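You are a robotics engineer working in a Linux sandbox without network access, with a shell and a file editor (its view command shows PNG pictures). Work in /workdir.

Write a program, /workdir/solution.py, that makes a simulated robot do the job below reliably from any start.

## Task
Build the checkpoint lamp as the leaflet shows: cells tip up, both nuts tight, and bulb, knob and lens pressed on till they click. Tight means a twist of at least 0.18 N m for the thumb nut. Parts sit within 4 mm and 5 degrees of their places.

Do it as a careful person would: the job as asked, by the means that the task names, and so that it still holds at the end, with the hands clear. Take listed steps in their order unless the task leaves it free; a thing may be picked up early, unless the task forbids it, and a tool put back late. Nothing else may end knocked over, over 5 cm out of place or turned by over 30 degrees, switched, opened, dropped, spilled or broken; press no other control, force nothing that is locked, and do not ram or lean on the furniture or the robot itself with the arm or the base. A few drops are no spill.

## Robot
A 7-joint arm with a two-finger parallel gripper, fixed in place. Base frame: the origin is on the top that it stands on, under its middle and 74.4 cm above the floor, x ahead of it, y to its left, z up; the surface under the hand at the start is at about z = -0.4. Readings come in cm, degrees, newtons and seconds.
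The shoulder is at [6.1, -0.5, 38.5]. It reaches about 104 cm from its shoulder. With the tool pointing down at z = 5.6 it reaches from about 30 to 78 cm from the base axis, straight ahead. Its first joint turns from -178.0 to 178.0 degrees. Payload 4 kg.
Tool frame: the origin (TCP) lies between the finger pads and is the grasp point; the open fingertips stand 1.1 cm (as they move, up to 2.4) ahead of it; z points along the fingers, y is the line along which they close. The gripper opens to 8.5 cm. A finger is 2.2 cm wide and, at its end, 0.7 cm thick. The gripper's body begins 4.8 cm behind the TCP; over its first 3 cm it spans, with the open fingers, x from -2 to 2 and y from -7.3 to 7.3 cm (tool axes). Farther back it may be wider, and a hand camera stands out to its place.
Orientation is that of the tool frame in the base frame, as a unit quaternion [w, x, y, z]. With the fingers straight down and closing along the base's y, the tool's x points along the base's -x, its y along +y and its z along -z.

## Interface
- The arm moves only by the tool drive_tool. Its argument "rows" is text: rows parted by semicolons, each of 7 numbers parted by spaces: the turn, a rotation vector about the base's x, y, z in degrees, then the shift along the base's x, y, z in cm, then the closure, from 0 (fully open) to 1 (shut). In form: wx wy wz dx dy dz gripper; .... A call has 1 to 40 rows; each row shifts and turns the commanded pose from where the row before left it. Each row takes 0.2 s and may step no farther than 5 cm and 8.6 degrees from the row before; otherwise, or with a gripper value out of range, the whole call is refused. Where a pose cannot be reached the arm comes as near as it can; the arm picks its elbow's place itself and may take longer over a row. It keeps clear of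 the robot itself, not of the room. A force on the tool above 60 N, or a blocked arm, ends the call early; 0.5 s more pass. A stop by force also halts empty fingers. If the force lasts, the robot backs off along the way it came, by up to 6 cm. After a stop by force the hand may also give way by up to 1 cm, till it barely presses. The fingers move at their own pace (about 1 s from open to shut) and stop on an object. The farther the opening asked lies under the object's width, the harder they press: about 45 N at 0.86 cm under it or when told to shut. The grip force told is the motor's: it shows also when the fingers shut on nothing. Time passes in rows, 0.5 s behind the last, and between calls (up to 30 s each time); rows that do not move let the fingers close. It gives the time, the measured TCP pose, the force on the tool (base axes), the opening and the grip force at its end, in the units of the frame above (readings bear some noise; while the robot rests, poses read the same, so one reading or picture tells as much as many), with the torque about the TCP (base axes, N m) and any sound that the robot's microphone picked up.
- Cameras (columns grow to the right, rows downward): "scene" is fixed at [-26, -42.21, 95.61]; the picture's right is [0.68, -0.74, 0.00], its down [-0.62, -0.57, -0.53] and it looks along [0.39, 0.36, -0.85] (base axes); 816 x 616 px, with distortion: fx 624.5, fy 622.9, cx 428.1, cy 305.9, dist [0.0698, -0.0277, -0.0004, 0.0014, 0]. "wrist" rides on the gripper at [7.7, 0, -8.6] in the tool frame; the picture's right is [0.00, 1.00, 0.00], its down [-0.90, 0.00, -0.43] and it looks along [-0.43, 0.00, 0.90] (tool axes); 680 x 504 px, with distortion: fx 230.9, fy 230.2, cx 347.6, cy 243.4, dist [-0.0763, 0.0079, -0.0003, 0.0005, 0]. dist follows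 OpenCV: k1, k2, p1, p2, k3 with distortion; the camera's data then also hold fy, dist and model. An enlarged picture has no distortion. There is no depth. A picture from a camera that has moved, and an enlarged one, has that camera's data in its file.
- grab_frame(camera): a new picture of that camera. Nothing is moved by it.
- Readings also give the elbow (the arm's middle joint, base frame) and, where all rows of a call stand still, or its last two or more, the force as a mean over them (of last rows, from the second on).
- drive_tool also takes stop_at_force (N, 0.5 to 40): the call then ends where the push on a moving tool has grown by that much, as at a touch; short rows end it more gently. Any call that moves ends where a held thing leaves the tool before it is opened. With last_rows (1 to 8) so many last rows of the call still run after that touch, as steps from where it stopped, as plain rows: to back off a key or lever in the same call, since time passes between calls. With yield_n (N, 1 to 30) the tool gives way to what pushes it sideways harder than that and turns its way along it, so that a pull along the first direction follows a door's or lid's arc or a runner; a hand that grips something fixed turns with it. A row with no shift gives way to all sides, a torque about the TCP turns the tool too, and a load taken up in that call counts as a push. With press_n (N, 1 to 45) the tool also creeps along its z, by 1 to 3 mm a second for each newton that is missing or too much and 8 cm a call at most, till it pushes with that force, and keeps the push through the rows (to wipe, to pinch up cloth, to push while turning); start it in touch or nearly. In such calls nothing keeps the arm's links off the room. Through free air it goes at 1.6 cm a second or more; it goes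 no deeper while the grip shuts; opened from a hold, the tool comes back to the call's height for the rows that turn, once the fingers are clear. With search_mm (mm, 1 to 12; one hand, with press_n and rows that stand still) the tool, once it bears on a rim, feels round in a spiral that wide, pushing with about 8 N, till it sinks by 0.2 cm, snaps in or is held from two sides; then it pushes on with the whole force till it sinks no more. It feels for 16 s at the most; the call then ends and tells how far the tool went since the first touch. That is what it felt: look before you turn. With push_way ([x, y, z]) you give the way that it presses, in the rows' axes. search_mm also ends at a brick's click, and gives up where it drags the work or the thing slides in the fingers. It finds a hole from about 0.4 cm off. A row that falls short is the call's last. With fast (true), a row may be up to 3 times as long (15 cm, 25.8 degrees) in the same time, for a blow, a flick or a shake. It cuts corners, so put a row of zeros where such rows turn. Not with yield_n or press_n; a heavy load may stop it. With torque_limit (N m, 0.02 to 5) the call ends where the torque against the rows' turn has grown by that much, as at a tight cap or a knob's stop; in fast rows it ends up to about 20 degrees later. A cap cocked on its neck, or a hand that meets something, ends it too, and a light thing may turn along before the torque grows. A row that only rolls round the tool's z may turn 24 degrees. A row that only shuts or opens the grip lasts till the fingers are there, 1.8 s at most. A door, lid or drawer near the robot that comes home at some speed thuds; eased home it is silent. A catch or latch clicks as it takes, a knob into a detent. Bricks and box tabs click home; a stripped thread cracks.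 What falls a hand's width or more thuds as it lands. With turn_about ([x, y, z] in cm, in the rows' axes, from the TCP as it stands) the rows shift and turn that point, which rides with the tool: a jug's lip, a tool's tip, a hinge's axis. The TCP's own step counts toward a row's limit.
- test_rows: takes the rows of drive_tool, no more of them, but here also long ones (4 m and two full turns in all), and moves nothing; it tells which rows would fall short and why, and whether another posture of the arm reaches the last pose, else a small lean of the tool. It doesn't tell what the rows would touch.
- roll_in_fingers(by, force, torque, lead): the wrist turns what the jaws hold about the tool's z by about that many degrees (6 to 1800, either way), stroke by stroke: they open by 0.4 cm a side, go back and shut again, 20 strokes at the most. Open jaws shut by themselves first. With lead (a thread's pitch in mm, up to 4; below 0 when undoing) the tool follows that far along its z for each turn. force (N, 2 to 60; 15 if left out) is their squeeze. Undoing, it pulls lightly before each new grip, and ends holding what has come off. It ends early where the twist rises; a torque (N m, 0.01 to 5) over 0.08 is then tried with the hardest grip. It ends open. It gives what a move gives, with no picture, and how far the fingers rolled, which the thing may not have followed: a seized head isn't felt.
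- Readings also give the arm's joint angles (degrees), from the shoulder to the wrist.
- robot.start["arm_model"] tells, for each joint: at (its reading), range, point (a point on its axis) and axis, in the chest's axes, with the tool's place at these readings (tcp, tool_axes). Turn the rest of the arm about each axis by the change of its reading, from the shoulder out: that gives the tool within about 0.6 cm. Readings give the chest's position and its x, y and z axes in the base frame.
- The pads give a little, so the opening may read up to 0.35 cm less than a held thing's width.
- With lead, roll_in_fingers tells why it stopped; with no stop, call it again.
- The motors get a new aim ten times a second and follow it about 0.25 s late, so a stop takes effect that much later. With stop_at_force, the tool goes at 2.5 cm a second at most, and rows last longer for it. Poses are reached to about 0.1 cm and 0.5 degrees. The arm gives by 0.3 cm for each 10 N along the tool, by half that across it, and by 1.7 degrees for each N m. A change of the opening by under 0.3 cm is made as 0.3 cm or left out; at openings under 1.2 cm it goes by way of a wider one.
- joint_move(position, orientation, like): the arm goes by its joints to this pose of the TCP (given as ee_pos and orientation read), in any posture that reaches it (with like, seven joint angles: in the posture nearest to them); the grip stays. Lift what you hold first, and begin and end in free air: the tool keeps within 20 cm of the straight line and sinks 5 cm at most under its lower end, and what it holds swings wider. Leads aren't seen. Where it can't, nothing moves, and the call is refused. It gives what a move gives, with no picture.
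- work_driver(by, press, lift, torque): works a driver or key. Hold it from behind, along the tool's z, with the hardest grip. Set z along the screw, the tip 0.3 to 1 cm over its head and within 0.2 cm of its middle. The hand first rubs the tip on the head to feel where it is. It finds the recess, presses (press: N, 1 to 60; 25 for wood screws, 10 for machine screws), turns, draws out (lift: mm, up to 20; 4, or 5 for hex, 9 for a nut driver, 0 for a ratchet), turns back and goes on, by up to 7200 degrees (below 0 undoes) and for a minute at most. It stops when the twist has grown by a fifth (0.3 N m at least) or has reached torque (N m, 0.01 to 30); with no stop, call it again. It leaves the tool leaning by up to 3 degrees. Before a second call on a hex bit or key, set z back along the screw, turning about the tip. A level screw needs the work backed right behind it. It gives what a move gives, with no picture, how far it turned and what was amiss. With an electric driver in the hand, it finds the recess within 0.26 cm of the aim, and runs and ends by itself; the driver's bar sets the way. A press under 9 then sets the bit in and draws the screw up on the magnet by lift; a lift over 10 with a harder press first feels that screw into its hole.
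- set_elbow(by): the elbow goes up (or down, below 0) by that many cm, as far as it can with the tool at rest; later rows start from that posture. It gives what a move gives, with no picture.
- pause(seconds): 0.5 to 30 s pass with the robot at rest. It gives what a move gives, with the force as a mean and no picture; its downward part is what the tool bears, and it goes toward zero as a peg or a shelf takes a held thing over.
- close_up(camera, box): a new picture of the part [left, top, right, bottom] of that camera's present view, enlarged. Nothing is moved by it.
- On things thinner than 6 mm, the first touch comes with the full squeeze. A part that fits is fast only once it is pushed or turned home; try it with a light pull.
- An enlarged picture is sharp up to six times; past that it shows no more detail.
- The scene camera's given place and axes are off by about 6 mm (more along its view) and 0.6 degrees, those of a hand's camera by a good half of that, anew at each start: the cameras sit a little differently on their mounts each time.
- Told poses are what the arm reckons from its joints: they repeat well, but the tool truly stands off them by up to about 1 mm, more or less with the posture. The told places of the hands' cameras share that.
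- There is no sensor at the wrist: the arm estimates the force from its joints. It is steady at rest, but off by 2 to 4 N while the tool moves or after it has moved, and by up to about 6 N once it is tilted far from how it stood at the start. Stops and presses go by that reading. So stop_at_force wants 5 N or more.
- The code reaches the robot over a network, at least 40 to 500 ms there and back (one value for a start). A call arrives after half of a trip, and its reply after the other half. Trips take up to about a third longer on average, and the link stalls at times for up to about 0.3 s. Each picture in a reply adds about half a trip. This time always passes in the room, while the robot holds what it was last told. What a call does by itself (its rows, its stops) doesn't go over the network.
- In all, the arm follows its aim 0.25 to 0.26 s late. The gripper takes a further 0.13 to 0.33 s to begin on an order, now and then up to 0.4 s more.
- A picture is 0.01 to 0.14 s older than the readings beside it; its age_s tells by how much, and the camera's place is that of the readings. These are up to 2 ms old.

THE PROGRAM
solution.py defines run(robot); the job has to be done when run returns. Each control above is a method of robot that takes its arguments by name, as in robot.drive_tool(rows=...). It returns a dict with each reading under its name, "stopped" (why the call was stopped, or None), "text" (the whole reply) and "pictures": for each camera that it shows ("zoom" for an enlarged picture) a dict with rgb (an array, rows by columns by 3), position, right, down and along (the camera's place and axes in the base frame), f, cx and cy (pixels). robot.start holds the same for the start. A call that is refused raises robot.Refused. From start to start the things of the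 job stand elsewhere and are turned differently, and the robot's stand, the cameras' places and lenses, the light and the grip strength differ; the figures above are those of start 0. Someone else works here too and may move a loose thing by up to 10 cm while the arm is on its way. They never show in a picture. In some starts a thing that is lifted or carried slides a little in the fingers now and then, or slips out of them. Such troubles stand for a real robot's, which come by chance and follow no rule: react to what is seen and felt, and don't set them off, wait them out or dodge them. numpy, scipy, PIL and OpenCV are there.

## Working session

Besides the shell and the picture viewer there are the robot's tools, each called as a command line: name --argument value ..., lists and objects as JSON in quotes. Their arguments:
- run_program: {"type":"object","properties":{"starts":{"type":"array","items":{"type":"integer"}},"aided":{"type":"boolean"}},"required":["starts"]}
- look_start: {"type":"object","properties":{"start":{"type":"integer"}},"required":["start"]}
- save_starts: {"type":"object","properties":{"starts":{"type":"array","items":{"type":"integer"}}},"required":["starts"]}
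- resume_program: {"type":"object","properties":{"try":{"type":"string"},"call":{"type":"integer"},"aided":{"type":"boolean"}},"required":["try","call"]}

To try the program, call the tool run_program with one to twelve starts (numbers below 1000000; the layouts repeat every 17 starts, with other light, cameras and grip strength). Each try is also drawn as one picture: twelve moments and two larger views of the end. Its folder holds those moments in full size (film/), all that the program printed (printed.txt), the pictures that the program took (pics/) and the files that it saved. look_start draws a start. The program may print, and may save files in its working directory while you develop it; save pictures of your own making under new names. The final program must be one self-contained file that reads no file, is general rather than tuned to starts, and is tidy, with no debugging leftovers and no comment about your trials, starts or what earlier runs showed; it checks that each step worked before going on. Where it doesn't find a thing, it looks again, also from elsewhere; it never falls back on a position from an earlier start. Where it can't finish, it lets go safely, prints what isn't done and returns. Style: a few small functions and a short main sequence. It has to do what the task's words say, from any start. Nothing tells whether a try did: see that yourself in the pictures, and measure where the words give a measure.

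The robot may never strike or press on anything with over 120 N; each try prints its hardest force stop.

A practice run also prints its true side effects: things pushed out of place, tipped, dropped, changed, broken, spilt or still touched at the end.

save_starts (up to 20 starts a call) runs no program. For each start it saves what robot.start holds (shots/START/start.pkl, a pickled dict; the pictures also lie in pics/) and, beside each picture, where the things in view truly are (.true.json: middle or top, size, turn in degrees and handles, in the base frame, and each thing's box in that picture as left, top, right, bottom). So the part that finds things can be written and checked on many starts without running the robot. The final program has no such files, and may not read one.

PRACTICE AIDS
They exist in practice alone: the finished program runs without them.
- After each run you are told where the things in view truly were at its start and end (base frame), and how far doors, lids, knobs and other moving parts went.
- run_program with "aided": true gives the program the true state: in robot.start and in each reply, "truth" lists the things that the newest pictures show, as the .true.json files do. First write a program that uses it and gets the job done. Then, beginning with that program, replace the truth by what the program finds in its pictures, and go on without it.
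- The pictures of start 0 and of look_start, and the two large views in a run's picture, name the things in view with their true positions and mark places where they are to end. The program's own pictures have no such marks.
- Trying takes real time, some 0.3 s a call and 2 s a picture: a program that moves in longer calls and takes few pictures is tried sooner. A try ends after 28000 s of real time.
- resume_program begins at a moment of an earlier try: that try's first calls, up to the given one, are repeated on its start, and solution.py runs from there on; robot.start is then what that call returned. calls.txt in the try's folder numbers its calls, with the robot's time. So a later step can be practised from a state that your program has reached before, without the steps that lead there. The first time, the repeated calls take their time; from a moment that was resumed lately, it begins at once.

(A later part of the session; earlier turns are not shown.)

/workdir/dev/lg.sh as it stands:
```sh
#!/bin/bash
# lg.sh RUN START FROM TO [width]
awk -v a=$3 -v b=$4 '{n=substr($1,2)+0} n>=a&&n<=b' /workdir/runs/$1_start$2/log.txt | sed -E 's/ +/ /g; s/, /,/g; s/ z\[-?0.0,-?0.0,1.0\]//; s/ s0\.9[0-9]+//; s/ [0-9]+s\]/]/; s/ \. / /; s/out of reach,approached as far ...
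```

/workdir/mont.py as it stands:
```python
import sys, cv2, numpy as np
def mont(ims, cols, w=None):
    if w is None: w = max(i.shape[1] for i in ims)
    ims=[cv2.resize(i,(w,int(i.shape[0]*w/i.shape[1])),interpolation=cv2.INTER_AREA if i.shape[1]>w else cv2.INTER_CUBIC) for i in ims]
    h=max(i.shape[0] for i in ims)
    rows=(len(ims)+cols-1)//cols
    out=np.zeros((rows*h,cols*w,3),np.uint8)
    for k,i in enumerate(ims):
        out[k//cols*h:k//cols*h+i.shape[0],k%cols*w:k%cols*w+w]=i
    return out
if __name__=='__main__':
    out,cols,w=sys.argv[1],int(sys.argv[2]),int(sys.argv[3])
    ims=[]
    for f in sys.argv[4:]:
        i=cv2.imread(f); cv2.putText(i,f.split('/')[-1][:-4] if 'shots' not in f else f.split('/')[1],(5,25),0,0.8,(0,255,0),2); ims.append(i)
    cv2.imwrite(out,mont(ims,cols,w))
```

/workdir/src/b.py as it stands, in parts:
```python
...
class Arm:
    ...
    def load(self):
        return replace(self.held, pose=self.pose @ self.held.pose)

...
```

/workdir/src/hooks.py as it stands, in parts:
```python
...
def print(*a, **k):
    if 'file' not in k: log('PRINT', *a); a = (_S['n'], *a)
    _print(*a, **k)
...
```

```bash
cd /workdir && dev/lg.sh 018 10 320 334 230; echo; dev/lg.sh 018 13 268 282 230; grep -n "refus" runs/018_start1[03]/calls.txt | head; sed -n 328,334p runs/018_start10/calls.txt | cut -c1-300
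```

```text
[320] roll_ by=1800 torque=0.3 [36.48,23.6,11.03] F [-0.2,0.2,0.3] Tz 0.07 w 3.88 q [44,39,8,119,-11,22,-40] fingers rolled: 11.0 / strokes: 2 / stopped: the twist at the wrist rose to the torque asked for
[321] drive 1 [36.48,23.6,11.03] F [-0.3,0.2,0.6] Tz 0.07 w 3.35 q [44,39,8,119,-11,22,-40] 
[322] drive 4 [36.49,23.57,15.23] F [-0.4,0.5,1.1] Tz -0.07 w 3.35 q [44,33,9,118,-10,29,-41] 
[323] joint [27.14,24.16,24.71] F [-0.8,1.2,0.9] Tz -0.14 w 3.35 q [46,15,-3,123,1,42,-1] 
[324] fit <cover [29.87 27.22 4.82] yaw-27.6 sc0.77> d [ 0. 0. -0.06 0.03 0. 0. ] 
[324] sight_lamp -> 
[325] drive 5 [37.87,24.36,24.6] F [0.5,-0.4,1.3] Tz -0.12 w 3.35 q [40,24,3,109,-2,48,2] 
[326] fit <thumb nut [36.52 23.54 8.04] yaw-27.6 sc0.68> d [ 0. 0. 0. -0.21 -0.09 0. ] 
[326] measure thumb nut score 0.58
[326] inspect thumb nut -> 
[326] ==== install reflector ring real 989 cpu 58
[326] find_loose reflector ring -> <reflector ring [16.6 52.15 0.08] yaw0.0 sc0.42>
[327] joint [20.32,31.64,30.04] F [-1.3,-0.1,1.3] Tz -0.01 w 3.35 q [63,9,-3,119,1,46,-1] 
[330] locate FAILED the robot refused a move (it found no way there; nothing moved)
[330] PRINT reflector ring: the robot refused a move (it found no way there; nothing moved)
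[331] drive 1 [20.37,31.62,30.02] F [-1.3,-0.1,1.2] Tz -0.01 w 4.15 q [63,9,-3,119,0,46,0] 
[332] drive 4 [17.0,24.31,29.98] F [0.4,-0.1,1.7] Tz 0.12 w 4.15 q [62,1,-4,128,0,48,0] 
[334] recover -> 
[334] ==== install reflector ring real 1000 cpu 60
[334] find_loose reflector ring -> <reflector ring [16.59 52.13 0.08] yaw0.0 sc0.45>

[268] fit <cover [28.4 11.75 4.79] yaw-80.4 sc0.80> d [ 0. 0. -0.08 -0. 0.01 0. ] 
[268] sight_lamp -> 
[269] drive 5 [28.0,20.38,24.69] F [0.1,-0.8,0.8] Tz -0.1 w 3.43 q [36,14,-8,126,2,41,-2] 
[270] fit <thumb nut [27.04 19.48 8.07] yaw-80.4 sc0.69> d [ 0. 0. 0. -0.05 -0.05 0. ] 
[270] measure thumb nut score 0.58
[270] inspect thumb nut -> 
[270] ==== install thumb nut real 598 cpu 39
[270] find_loose thumb nut -> <thumb nut [ 6.92 32.44 -0.03] yaw0.0 sc0.60>
[271] joint [16.28,19.47,30.06] F [0.3,-1.3,0.9] Tz -0.05 w 3.43 q [53,-4,-8,132,-1,52,1] 
[274] joint [6.75,29.03,30.0] F [1.1,-0.4,1.7] Tz 0.06 w 3.43 q [81,5,-8,123,1,51,-1] 
[276] find_loose thumb nut -> <thumb nut [ 6.88 32.45 -0.03] yaw0.0 sc0.65>
[276] locate thumb nut -> <thumb nut [ 6.88 32.45 -0.03] yaw0.0 sc0.65>
[276] cheapest -> <plan 100.7 [88.0,32.0,3.0,-0.0,-0.0,2.0] [10.0,24.0,11.0,-0.0,-0.0,0.0]>
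[276] cheapest -> <plan 0.0 [88.0,32.0,3.0,-0.0,-0.0,2.0] [90.0,35.0,3.0,-0.0,0.0,0.0]>
[277] drive 1 [6.8,29.0,30.01] F [1.2,-0.4,1.8] Tz 0.06 w 3.43 q [81,5,-8,123,1,51,-1] 
[278] pick FAILED the robot refused a move (it found no way there; nothing moved)
[278] PRINT thumb nut: the robot refused a move (it found no way there; nothing moved)
[279] drive 1 [6.8,29.0,30.01] F [1.2,-0.3,1.7] Tz 0.06 w 4.25 q [81,5,-8,123,1,51,-1] 
[281] recover -> 
[281] ==== install thumb nut real 610 cpu 43
[281] find_loose thumb nut -> <thumb nut [ 6.82 32.43 -0.03] yaw0.0 sc0.69>
[282] joint [16.26,19.42,30.03] F [-0.7,0.3,1.0] Tz -0.03 w 4.25 q [65,-4,4,132,0,52,0] 
328 1020.9 s close_up
329 1021.5 s close_up
330 1023.8 s drive_tool
331 1025.6 s drive_tool
332 1026.0 s close_up
333 1026.6 s close_up
334 1030.4 s drive_tool
```

```bash
cd /workdir && for s in 9 13 14 17; do echo "== $s"; n=$(grep -n "better_place" runs/018_start$s/log.txt | head -1 | sed -E 's/^[0-9]+:\[([0-9]+).*/\1/'); dev/lg.sh 018 $s $n $((n+15)) 200 | grep -v "find_loose"; done
```

```text
== 9
[45] fit <base [31.17 4.71 -0.52] yaw75.7 sc0.87> d [ 0. 0. 0.21 0.27 0.29 -0.45] mount [ 0.16 -0.21 -0.32 -0.03 -0.18 -0.27]
[45] calibrate -> 
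[45] better_place -> [32.67 4.21 -0.52][23.9,178.4,90.0]
[45] cheapest -> <plan 0.0 [11.0,26.0,5.0,-0.0,-0.0,19.0] [9.0,27.0,5.0,-0.0,-0.0,29.0]>
[46] drive 1 [33.93,2.69,25.88] F [0.0,0.2,-1.5] Tz -0.05 w 6.72 q [3,9,-2,128,0,42,144] 
[47] joint [33.8,2.82,25.12] F [-1.0,-0.2,-1.0] Tz 0.13 w 6.72 q [4,10,-1,129,0,41,138] 
[48] joint [32.49,3.79,18.42] F [0.0,1.7,-0.6] Tz 0.01 w 6.72 q [10,19,2,137,-2,24,81] 
[49] joint [31.18,4.69,11.69] F [-0.8,0.2,-1.3] Tz 0.14 w 6.72 q [10,33,0,142,-1,6,20] 
[50] drive 4 stop_a=10 [31.11,4.74,7.84] F [-1.4,1.1,-0.2] Tz 0.12 w 6.72 q [10,41,0,143,-1,-4,20] 
[51] fit <base [31.22 4.72 -0.52] yaw75.7 sc0.90> d [0. 0. 0. 0.04 0.01 0. ] 
[52] drive 5 stop_a=6 [31.24,4.69,6.88] F [-1.6,1.0,-1.7] Tz 0.08 w 6.72 q [10,43,0,143,-1,-6,20] 
[53] drive 11 stop_a=6 [31.04,4.71,4.83] F [-1.4,0.0,-0.6] Tz 0.07 w 6.72 q [11,48,0,142,-1,-10,20] 
[54] drive 1 [31.15,4.73,4.87] F [-1.5,0.7,-1.0] Tz 0.03 w 5.32 q [11,48,0,142,-1,-10,20] 
[55] drive 9 stop_a=30 [32.2,4.17,4.79] F [-7.7,2.5,0.4] Tz -0.4 w 5.4 q [9,48,0,140,4,-7,24] 
[56] drive 1 [32.21,4.17,4.79] F [-1.6,0.8,-0.7] Tz 0.05 w 6.76 q [9,48,0,140,4,-7,24] 
[57] drive 4 [32.57,4.15,11.79] F [-0.1,0.8,-1.5] Tz -0.09 w 6.76 q [7,33,-2,140,5,8,25] 
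[58] drive 5 [28.73,3.58,21.55] F [-1.1,1.1,0.0] Tz -0.03 w 6.76 q [14,10,6,140,-2,29,3] 
[59] fit <base [32.13 4.17 -0.52] yaw81.1 sc0.28> d [ 0. 0. -2.62 -0.54 -0.04 0. ] 
[60] drive 4 [27.75,3.37,29.94] F [-0.4,1.1,-1.0] Tz -0.19 w 6.76 q [15,-4,6,132,0,52,0] 
== 13
[48] fit <base [25.54 12.63 -0.03] yaw85.0 sc0.82> d [ 0. 0. -0.26 0.08 0.12 0.16] mount [ 0.01 0.09 0.33 -0.22 0.07 -0.7 ]
[48] calibrate -> 
[48] better_place -> [29.04 12.13 -0.03][107.1,144.7,29.7]
[48] cheapest -> <plan 0.3 [33.0,23.0,5.0,-1.0,10.0,6.0] [28.0,26.0,5.0,-5.0,9.0,31.0]>
[49] drive 1 [28.93,12.07,25.86] F [0.5,0.3,0.2] Tz -0.11 w 6.83 q [25,7,-3,131,0,42,145] 
[50] joint [28.62,12.28,23.62] F [1.3,-0.1,1.0] Tz 0.09 w 6.83 q [28,10,-1,134,0,36,126] 
[51] joint [27.55,12.74,16.8] F [0.0,1.0,1.2] Tz 0.09 w 6.83 q [32,21,2,141,-3,18,69] 
[52] joint [26.5,13.24,9.97] F [1.4,1.0,0.6] Tz 0.09 w 6.83 q [32,36,0,145,-8,-1,14] 
[53] drive 2 [25.71,12.71,10.04] F [0.3,0.4,1.5] Tz 0.0 w 6.83 q [38,38,5,137,-7,16,13] 
[54] drive 2 stop_a=10 [25.57,12.72,8.28] F [0.4,0.0,0.5] Tz -0.09 w 6.83 q [36,41,4,137,-8,12,14] 
[55] fit <base [25.51 12.59 -0.03] yaw85.0 sc0.78> d [ 0. 0. 0. -0.03 -0.04 0. ] 
[56] drive 5 stop_a=6 [25.67,12.8,7.42] F [0.6,-0.8,0.3] Tz -0.1 w 6.83 q [36,43,3,137,-8,10,14] 
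[57] drive 11 stop_a=6 [25.59,12.65,5.31] F [0.2,-0.5,1.5] Tz -0.06 w 6.83 q [36,47,3,137,-8,6,13] 
[58] drive 1 [25.65,12.71,5.33] F [-0.3,0.2,1.6] Tz -0.07 w 5.42 q [36,47,3,137,-8,6,13] 
[59] drive 18 stop_a=30 [28.73,11.91,5.3] F [-5.1,-0.4,0.6] Tz -1.02 w 5.66 q [36,47,5,134,2,9,23] 
[60] drive 1 [28.68,11.9,5.31] F [0.0,0.9,0.5] Tz -0.04 w 6.83 q [36,47,5,134,2,9,22] 
[61] drive 5 [29.07,12.13,10.06] F [-0.4,-0.4,1.1] Tz -0.03 w 6.83 q [30,36,1,142,4,2,26] 
[62] joint [25.51,10.25,22.15] F [0.1,0.7,0.6] Tz -0.02 w 6.83 q [27,8,-1,141,0,30,0] 
[63] fit <base [28.95 11.89 -0.03] yaw104.5 sc0.41> d [ 0. 0. -0.5 -0.09 -0.24 0. ] 
== 14
[46] fit <base [ 16.72 -23.12 -0.44] yaw51.5 sc0.73> d [ 0. 0. -0.49 -0.27 0.09 1.03] mount [-0.06 0.25 0.5 -0.07 0.36 -0.17]
[46] calibrate -> 
[46] better_place -> [ 17.72 -24.12 -0.44][0.7,180.0,76.0]
[46] cheapest -> <plan 0.0 [-65.0,25.0,5.0,-0.0,0.0,-17.0] [-64.0,27.0,5.0,-0.0,0.0,-30.0]>
[47] drive 1 [16.14,-26.58,24.64] F [-0.4,0.2,-0.8] Tz -0.1 w 6.73 q [-70,11,-1,129,0,40,144] 
[48] joint [16.31,-25.75,21.81] F [-0.2,-0.4,-0.9] Tz 0.01 w 6.73 q [-68,15,0,132,0,33,104] 
[49] joint [16.57,-24.42,17.58] F [-0.5,0.2,-0.1] Tz 0.22 w 6.73 q [-66,21,1,137,-1,22,45] 
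[50] joint [16.68,-23.07,13.36] F [-1.0,-0.4,-1.9] Tz 0.04 w 6.73 q [-65,29,0,142,0,10,-17] 
[51] drive 6 stop_a=10 [16.71,-23.19,7.88] F [-0.9,-0.8,-0.4] Tz 0.06 w 6.73 q [-66,41,0,143,0,-4,-16] 
[52] fit <base [ 16.72 -23.13 -0.44] yaw51.5 sc0.81> d [ 0. 0. 0. -0. -0.01 0. ] 
[53] drive 5 stop_a=6 [16.79,-23.1,6.94] F [-0.6,0.0,-0.3] Tz 0.14 w 6.73 q [-66,43,0,143,0,-6,-16] 
[54] drive 11 stop_a=6 [16.66,-23.15,4.96] F [-1.3,0.0,0.3] Tz 0.02 w 6.73 q [-65,48,0,142,-1,-10,-17] 
[55] drive 1 [16.66,-23.13,4.96] F [-0.9,-0.1,-0.6] Tz 0.03 w 5.31 q [-65,48,0,143,-1,-11,-17] 
[56] drive 8 stop_a=30 [17.41,-23.6,4.89] F [-7.7,4.6,0.0] Tz 1.43 w 5.48 q [-65,47,-1,140,-5,-7,-21] 
[57] drive 1 [17.47,-23.5,4.79] F [-4.7,6.0,-2.7] Tz 0.33 w 6.67 q [-65,48,-1,140,-7,-7,-23] 
[58] drive 4 [17.69,-24.07,11.84] F [-1.5,-0.1,-0.6] Tz 0.08 w 6.67 q [-64,32,1,140,-7,8,-23] 
[59] drive 5 [15.96,-20.47,21.7] F [-0.4,-0.3,-0.1] Tz 0.01 w 6.67 q [-68,10,-4,140,2,30,-2] 
[60] fit <base [ 17.73 -23.86 -0.44] yaw41.7 sc0.20> d [0. 0. 2.25 0.01 0.26 0. ] 
[61] drive 4 [15.65,-19.86,29.98] F [-0.7,0.7,-0.8] Tz -0.2 w 6.67 q [-68,-3,-4,132,0,52,1] 
== 17
[45] fit <base [27.72 -8.6 -0.08] yaw72.1 sc0.82> d [ 0. 0. -0.22 0.39 0.16 -1.35] mount [ 0.27 -0.09 0.31 -0.31 -0.48 0.27]
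[45] calibrate -> 
[45] better_place -> [29.22 -9.6 -0.08][-171.9,53.4,-125.1]
[45] cheapest -> <plan 0.6 [-22.0,23.0,5.0,3.0,4.0,-40.0] [-23.0,25.0,5.0,3.0,4.0,-43.0]>
[46] drive 1 [28.94,-11.83,27.05] F [0.4,-0.2,0.3] Tz -0.12 w 6.62 q [-30,5,-3,130,0,44,145] 
[47] joint [28.93,-11.73,26.57] F [1.0,-0.2,1.9] Tz 0.26 w 6.62 q [-29,6,-2,131,0,43,138] 
[48] joint [28.69,-10.75,22.23] F [0.1,0.4,1.2] Tz 0.12 w 6.62 q [-25,11,1,136,0,32,80] 
[49] joint [28.4,-9.73,17.9] F [1.3,-0.8,1.7] Tz 0.04 w 6.62 q [-22,19,2,141,-2,20,22] 
[50] joint [28.14,-8.79,13.53] F [0.4,-0.7,1.7] Tz 0.16 w 6.62 q [-22,28,1,144,-3,8,-37] 
[51] drive 1 [27.74,-8.7,13.53] F [1.9,-1.2,0.8] Tz -0.03 w 6.62 q [-29,29,-4,142,-3,13,-34] 
[52] drive 6 stop_a=10 [27.73,-8.64,8.12] F [-0.7,-0.2,2.3] Tz 0.15 w 6.62 q [-29,41,-4,142,-3,1,-33] 
[53] fit <base [27.79 -8.64 -0.08] yaw72.1 sc0.81> d [ 0. 0. 0. 0.07 -0.04 0. ] 
[54] drive 5 stop_a=6 [27.73,-8.61,7.24] F [0.0,-0.3,2.1] Tz 0.2 w 6.62 q [-30,43,-5,143,-3,-2,-33] 
[55] drive 11 stop_a=6 [27.77,-8.64,5.25] F [1.4,0.0,3.0] Tz 0.23 w 6.62 q [-29,48,-4,143,-3,-6,-32] 
[56] drive 1 [27.76,-8.63,5.25] F [1.4,0.0,3.1] Tz 0.24 w 5.25 q [-29,48,-4,143,-3,-6,-32] 
[57] drive 10 stop_a=30 [28.72,-9.29,5.25] F [-8.3,5.2,1.6] Tz 0.42 w 5.29 q [-30,47,-4,140,-5,-2,-34] 
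[58] drive 1 [28.72,-9.29,5.25] F [-0.4,0.0,1.5] Tz 0.16 w 6.7 q [-30,47,-4,140,-5,-2,-34] 
[59] drive 5 [29.26,-9.64,11.94] F [0.4,0.6,1.4] Tz 0.01 w 6.7 q [-22,32,1,143,-6,4,-37] 
[60] joint [25.5,-8.1,21.82] F [1.3,-0.5,0.1] Tz 0.03 w 6.7 q [-24,8,-1,143,0,29,0] 
```

```bash
cd /workdir && dev/lg.sh 018 1 384 402 200; ls runs/018_start1/*bulb* | head -5; python3 mont.py m.png 2 680 $(ls runs/018_start1/fit*bulb.jpg | head -1) $(ls runs/018_start1/map*bulb.png | head -1)
```

```text
[384] fit <reflector ring [35.67 0.83 7.46] yaw-104.2 sc0.79> d [0. 0. 0. 0.04 0.01 0. ] 
[384] measure reflector ring score 0.53
[384] inspect reflector ring -> 
[384] ==== install bulb real 994 cpu 54
[384] find_loose bulb -> <bulb [ 32.34 -29.26 0.84] z[-0.982,0.187,0.0] yaw169.2 sc0.50>
[385] joint [25.58,-10.24,30.06] F [0.0,0.1,0.9] Tz -0.14 w 5.95 q [-21,-4,6,132,1,52,-1] 
[388] drive 5 [24.8,-22.58,29.93] F [-1.6,-0.9,-2.3] Tz -0.03 w 5.95 q [-33,4,19,125,-2,48,3] 
[390] find_loose bulb -> <bulb [ 32.37 -29.29 0.84] z[-0.985,0.173,0.0] yaw170.1 sc0.52>
[390] locate bulb -> <bulb [ 32.37 -29.29 0.84] z[-0.985,0.173,0.0] yaw170.1 sc0.52>
[390] cheapest -> <plan 12.4 [-53.0,36.0,2.0,31.0,-33.0,43.0] [-1.0,30.0,13.0,40.0,20.0,-63.0]>
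[390] cheapest -> <plan 12.9 [-52.0,37.0,2.0,0.0,0.0,-138.0] [-39.0,43.0,2.0,0.0,-0.0,144.0]>
[391] drive 1 [24.82,-22.54,29.95] F [-1.7,-0.9,-2.2] Tz -0.02 w 2.88 q [-33,4,19,125,-2,48,2] 
[392] joint [27.75,-28.5,15.23] F [-0.7,-1.3,-1.5] Tz 0.09 w 2.88 q [-53,29,0,142,0,-10,43] 
[393] drive 5 [27.79,-28.44,15.33] F [0.0,-0.7,-0.7] Tz 0.11 w 2.88 q [-116,53,-36,143,48,-23,37] 
[394] drive 10 stop_a=10 [27.77,-28.42,5.43] F [-0.3,0.0,1.5] Tz 0.06 w 2.88 q [-107,70,-21,139,45,-37,51] 
[395] fit <bulb [ 32.33 -29.34 0.84] z[-0.985,0.173,0.0] yaw170.0 sc0.71> d [-0. 0. -0.04 -0.04 -0.05 0. ] 
[395] measure bulb score 0.44
[395] fit <bulb [ 32.36 -29.35 0.65] z[-0.985,0.175,0.0] yaw169.9 sc0.77> d [-0. -0. -0.14 -0.01 -0.06 -0.19] 
[396] drive 6 stop_a=6 [27.75,-28.54,4.94] F [-0.5,1.7,0.9] Tz -0.1 w 2.88 q [-106,70,-20,139,44,-38,52] STOP 6: TOUCH
[397] drive 3 stop_a=6 [27.7,-28.52,4.81] F [-1.7,1.2,2.7] Tz -0.11 w 2.88 q [-106,70,-20,139,44,-38,51] STOP 3: TOUCH
[397] pick FAILED the fingers met something beside it
[397] PRINT bulb: the fingers met something beside it
[398] drive 1 [27.73,-28.55,4.85] F [-0.2,1.2,3.1] Tz -0.05 w 3.67 q [-106,70,-20,139,44,-38,51] 
[399] drive 10 [27.8,-28.56,15.14] F [0.8,0.3,0.8] Tz 0.08 w 3.67 q [-54,29,-1,142,3,-12,41] 
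[400] joint [22.89,-22.19,30.03] F [-0.5,1.1,-1.1] Tz -0.13 w 3.67 q [-50,2,3,126,0,48,0] 
[402] recover -> 
[402] ==== install bulb real 1025 cpu 60
[402] find_loose bulb -> <bulb [ 32.37 -29.28 0.84] z[-0.985,0.172,0.0] yaw170.1 sc0.54>
runs/018_start1/fit0390_bulb.jpg
runs/018_start1/fit0395_bulb.jpg
runs/018_start1/fit0408_bulb.jpg
runs/018_start1/fit0413_bulb.jpg
runs/018_start1/fit0427_bulb.jpg
```

View /workdir/m.png

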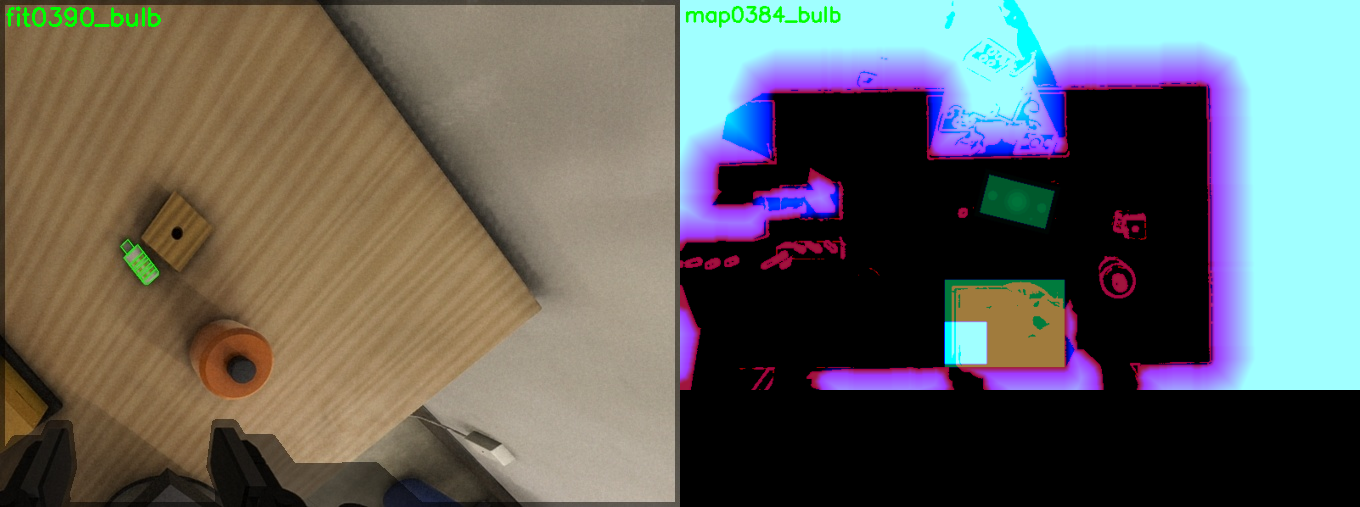

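```bash
cd /workdir
ls pics | head -20; ls shots/1/pics; python3 -c "
import json
d=json.load(open('shots/1/pics/000_scene.true.json'))
for t in (d if isinstance(d,list) else d.get('things',d)): print(str(t)[:330])
" | head -30
```

```text
000_scene.json
000_scene.png
000_scene.true.json
000_wrist.json
000_wrist.png
000_wrist.true.json
{'name': 'lamp base', 'centre': [35.7, 0.7, 4.3], 'size': [22.3, 14.0, 9.3], 'yaw': 76.0, 'tilt': 0, 'foot_top_z': [-0.3, 9.0], 'box': [462, 252, 566, 378]}
{'name': 'lamp cell', 'centre': [43.6, -16.9, 2.5], 'size': [3.1, 3.1, 5.6], 'yaw': -148.0, 'tilt': 0, 'foot_top_z': [-0.3, 5.3], 'box': [591, 363, 618, 394]}
{'name': 'lamp cell', 'centre': [27.2, -20.4, 2.5], 'size': [3.1, 3.1, 5.6], 'yaw': -128.0, 'tilt': 0, 'foot_top_z': [-0.3, 5.3], 'box': [512, 419, 537, 449]}
{'name': 'lamp cell', 'centre': [37.9, -16.0, 2.5], 'size': [3.1, 3.1, 5.6], 'yaw': -156.0, 'tilt': 0, 'foot_top_z': [-0.3, 5.3], 'box': [558, 371, 584, 401]}
{'name': 'lamp cell', 'centre': [48.1, -26.7, 2.5], 'size': [3.1, 3.1, 5.6], 'yaw': 176.0, 'tilt': 0, 'foot_top_z': [-0.3, 5.3], 'box': [648, 407, 679, 437]}
{'name': 'lamp cover', 'centre': [39.4, 37.3, 2.4], 'size': [19.5, 11.2, 5.4], 'yaw': 164.0, 'tilt': 0, 'foot_top_z': [-0.3, 5.1], 'box': [403, 136, 502, 194]}
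{'name': 'reflector ring', 'centre': [12.2, 44.4, 0.5], 'size': [5.2, 5.2, 1.7], 'yaw': 137.0, 'tilt': 0, 'foot_top_z': [-0.3, 1.4], 'box': [301, 171, 327, 189]}
{'name': 'thumb nut', 'centre': [14.4, 12.7, 0.4], 'size': [2.5, 2.5, 1.5], 'yaw': 160.0, 'tilt': 0, 'foot_top_z': [-0.3, 1.2], 'box': [370, 292, 383, 306]}
{'name': 'thumb nut', 'centre': [20.6, 14.3, 0.4], 'size': [2.5, 2.5, 1.5], 'yaw': -8.0, 'tilt': 0, 'foot_top_z': [-0.3, 1.2], 'box': [398, 275, 412, 289]}
{'name': 'plug-in bulb', 'centre': [29.9, -29.0, 0.7], 'size': [2.0, 2.0, 5.0], 'yaw': -10.0, 'tilt': 90, 'foot_top_z': [-0.3, 1.7], 'box': [547, 474, 582, 492]}
{'name': 'amber lens', 'centre': [14.8, -27.6, 4.3], 'size': [8.1, 8.1, 9.3], 'yaw': 7.0, 'tilt': 0, 'foot_top_z': [-0.3, 9.0], 'box': [442, 474, 501, 543]}
{'name': 'switch knob', 'centre': [32.2, 16.9, 0.5], 'size': [1.5, 1.5, 1.6], 'yaw': 16.0, 'tilt': 0, 'foot_top_z': [-0.3, 1.3], 'box': [453, 247, 461, 257]}
{'name': 'leaflet', 'centre': [57.9, 6.7, 12.5], 'size': [40.7, 18.7, 25.7], 'yaw': -89.0, 'tilt': 0, 'foot_top_z': [-0.3, 25.4], 'box': [510, 62, 764, 359]}
```

View /workdir/start0/pics/000_scene.png

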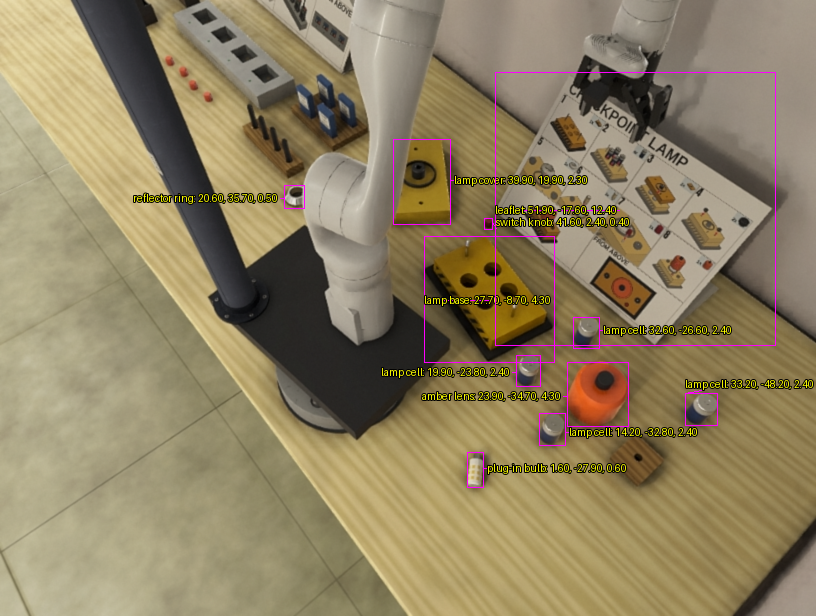

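```bash
cd /workdir && ls data data/geo0 | head -80 | tr '\n' ' '; ls runs | head -20 | tr '\n' ' '; ls runs/001*/ runs/001*/pics | head -30 | tr '\n' ' '; ls runs/018_start2/fit*base.jpg | head -8; ls runs/018_start2/pics | head -30 | tr '\n' ' '
```

```text
data: cal1 cal11 geo0 p11 p11b p11c sv0 sv1 sv10 sv11 sv12 sv13 sv14 sv15 sv16 sv17 sv2 sv20 sv25 sv3 sv30 sv34 sv4 sv40 sv43 sv5 sv6 sv7 sv8 sv9  data/geo0: 000_scene.json 000_scene.png 000_wrist.json 000_wrist.png 004_wrist.json 004_wrist.png 007_zoom.json 007_zoom.png 010_zoom.json 010_zoom.png 013_zoom.json 013_zoom.png 015_zoom.json 015_zoom.png 018_zoom.json 018_zoom.png 020_zoom.json 020_zoom.png 023_zoom.json 023_zoom.png 026_zoom.json 026_zoom.png 030_zoom.json 030_zoom.png 033_zoom.json 033_zoom.png 035_zoom.json 035_zoom.png 038_zoom.json 038_zoom.png 041_zoom.json 041_zoom.png 042_zoom.json 042_zoom.png 047_zoom.json 047_zoom.png 052_zoom.json 052_zoom.png 057_zoom.json 057_zoom.png 062_zoom.json 062_zoom.png 066_zoom.json 066_zoom.png 071_zoom.json 071_zoom.png 074_wrist.json 002_start0 004_start0 005_start0 006_start1 006_start11 007_start1 007_start11 008_start11 009_start11 010_start11 011_start0 011_start1 011_start10 011_start11 011_start2 011_start3 011_start4 011_start5 011_start6 011_start7 runs/018_start2/fit0004_base.jpg
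runs/018_start2/fit0007_base.jpg
runs/018_start2/fit0008_base.jpg
runs/018_start2/fit0010_base.jpg
runs/018_start2/fit0014_base.jpg
runs/018_start2/fit0041_base.jpg
runs/018_start2/fit0062_base.jpg
runs/018_start2/fit0073_base.jpg
000_scene.json 000_scene.png 000_wrist.json 000_wrist.png 005_zoom.json 005_zoom.png 006_zoom.json 006_zoom.png 008_zoom.json 008_zoom.png 009_zoom.json 009_zoom.png 012_zoom.json 012_zoom.png 013_zoom.json 013_zoom.png 015_zoom.json 015_zoom.png 016_zoom.json 016_zoom.png 020_zoom.json 020_zoom.png 024_zoom.json 024_zoom.png 029_zoom.json 029_zoom.png 034_zoom.json 034_zoom.png 040_zoom.json 040_zoom.png ls: cannot access 'runs/001*/': No such file or directory
ls: cannot access 'runs/001*/pics': No such file or directory
```

```bash
cd /workdir && ls runs/002_start0/pics | tr '\n' ' '; python3 mont.py m.png 4 340 runs/002_start0/pics/*zoom.png runs/018_start2/pics/0{20,24,29,34,40}_zoom.png
```

```text
001_zoom.png 
```

View /workdir/m.png

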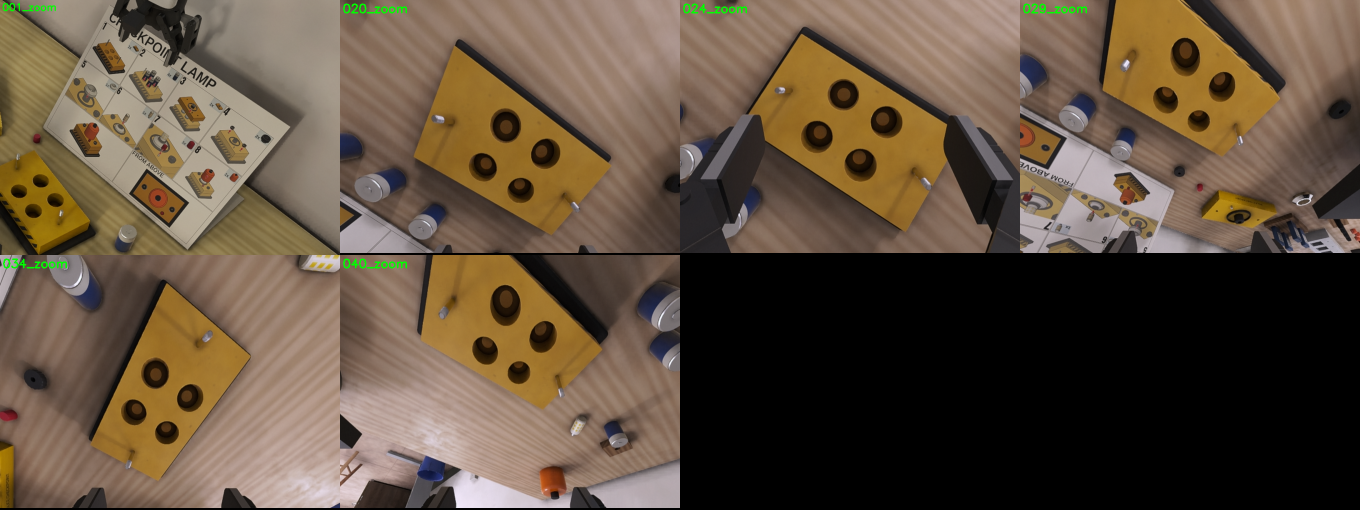

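```bash
cd /workdir && python3 -c "
import json,glob,numpy as np
for s in range(0,18):
    T={}
    for f in glob.glob(f'shots/{s}/pics/*.true.json'):
        d=json.load(open(f))
        for t in (d if isinstance(d,list) else d.get('things',d)): T[t['name']]=t
    b=T.get('lamp base'); l=T.get('leaflet')
    if not b: print(s,'none'); continue
    y=np.radians(b['yaw']); c=np.array(b['centre'][:2])-(6,0)
    ey=np.array([-np.sin(y),np.cos(y)])
    print(s,b['centre'],b['yaw'],'leaf',l and l['yaw'], 'rel',l and (b['yaw']-l['yaw'])%360,'own +y toward robot: %.2f'%(-ey@c/np.linalg.norm(c)))
"; python3 -c "
import cv2
im=cv2.imread('runs/002_start0/pics/001_zoom.png'); print(im.shape); cv2.imwrite('m.png',cv2.resize(im,None,fx=1.5,fy=1.5,interpolation=cv2.INTER_CUBIC)[60:900,100:1100])"
```

```text
0 [27.7, -8.7, 4.3] -108.0 leaf -97.0 rel 349.0 own +y toward robot: -1.00
1 [35.7, 0.7, 4.3] 76.0 leaf -89.0 rel 165.0 own +y toward robot: 0.96
2 [39.2, 0.2, 4.0] -32.0 leaf None rel None own +y toward robot: -0.54
3 [35.7, 35.0, 4.4] 94.0 leaf -88.0 rel 182.0 own +y toward robot: 0.70
4 [28.4, -16.5, 4.3] -104.0 leaf None rel None own +y toward robot: -0.92
5 [35.2, 4.3, 4.1] -87.0 leaf -82.0 rel 355.0 own +y toward robot: -1.00
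6 [35.2, 31.2, 3.9] 107.0 leaf -90.0 rel 197.0 own +y toward robot: 0.87
7 [31.7, -3.6, 4.1] 93.0 leaf -94.0 rel 187.0 own +y toward robot: 0.98
8 [28.6, -10.1, 4.5] -89.0 leaf -91.0 rel 2.0 own +y toward robot: -0.91
9 [31.2, 4.7, 4.3] -104.0 leaf -105.0 rel 1.0 own +y toward robot: -0.91
10 [29.7, 27.3, 4.8] -28.0 leaf -88.0 rel 60.0 own +y toward robot: -0.97
11 [34.3, 10.2, 4.7] 82.0 leaf -76.0 rel 158.0 own +y toward robot: 0.88
12 [32.4, -14.7, 4.7] -96.0 leaf None rel None own +y toward robot: -0.92
13 [25.5, 12.6, 4.8] -95.0 leaf -90.0 rel 355.0 own +y toward robot: -0.79
14 [16.7, -23.1, 4.3] 52.0 leaf -130.0 rel 182.0 own +y toward robot: 0.89
15 [40.0, 27.7, 4.4] 10.0 leaf None rel None own +y toward robot: -0.49
16 [31.2, -0.9, 3.8] -81.0 leaf -93.0 rel 12.0 own +y toward robot: -0.98
17 [27.7, -8.7, 4.3] -108.0 leaf -97.0 rel 349.0 own +y toward robot: -1.00
(612, 816, 3)
```

View /workdir/m.png

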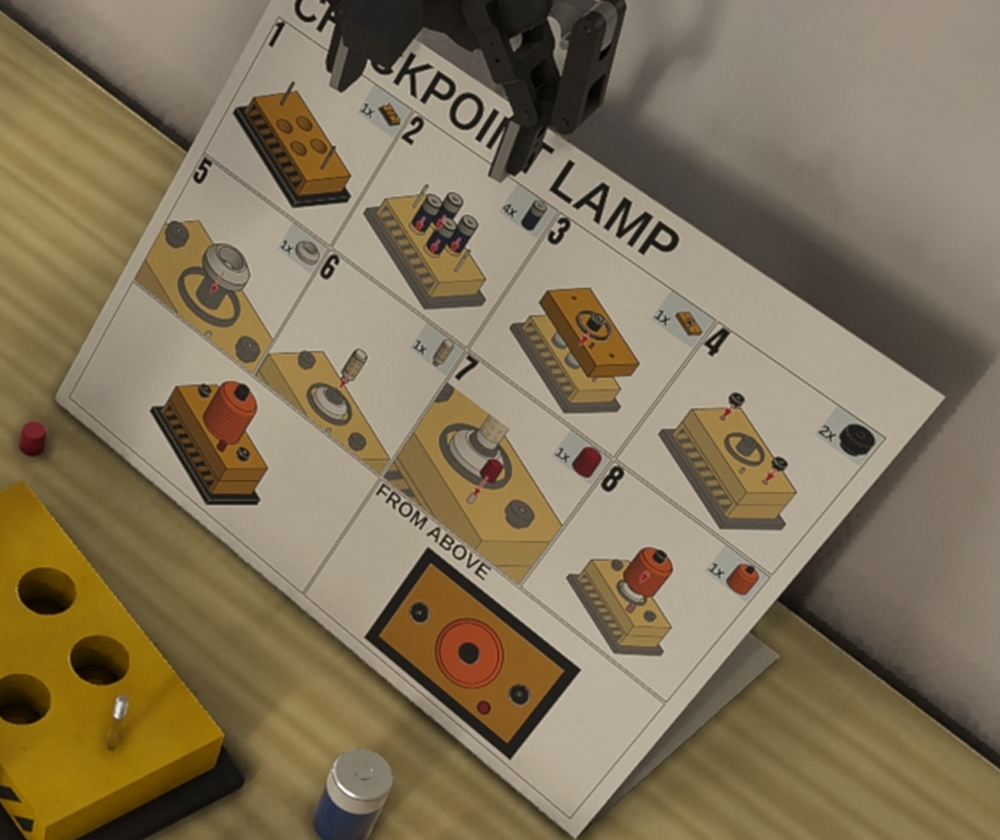

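```bash
cd /workdir && python3 -c "
import json,cv2,numpy as np
out=[]
for s in (0,5,16,1,7,14):
    d=json.load(open(f'shots/{s}/pics/000_scene.true.json'))
    b=[t for t in (d if isinstance(d,list) else d.get('things',d)) if t['name']=='lamp base'][0]['box']
    im=cv2.imread(f'shots/{s}/pics/000_scene.png')[b[1]-5:b[3]+5,b[0]-5:b[2]+5]
    out.append(cv2.resize(im,(220,240),interpolation=cv2.INTER_CUBIC))
cv2.imwrite('m.png',np.hstack(out))"
```

```text
(no output)
```

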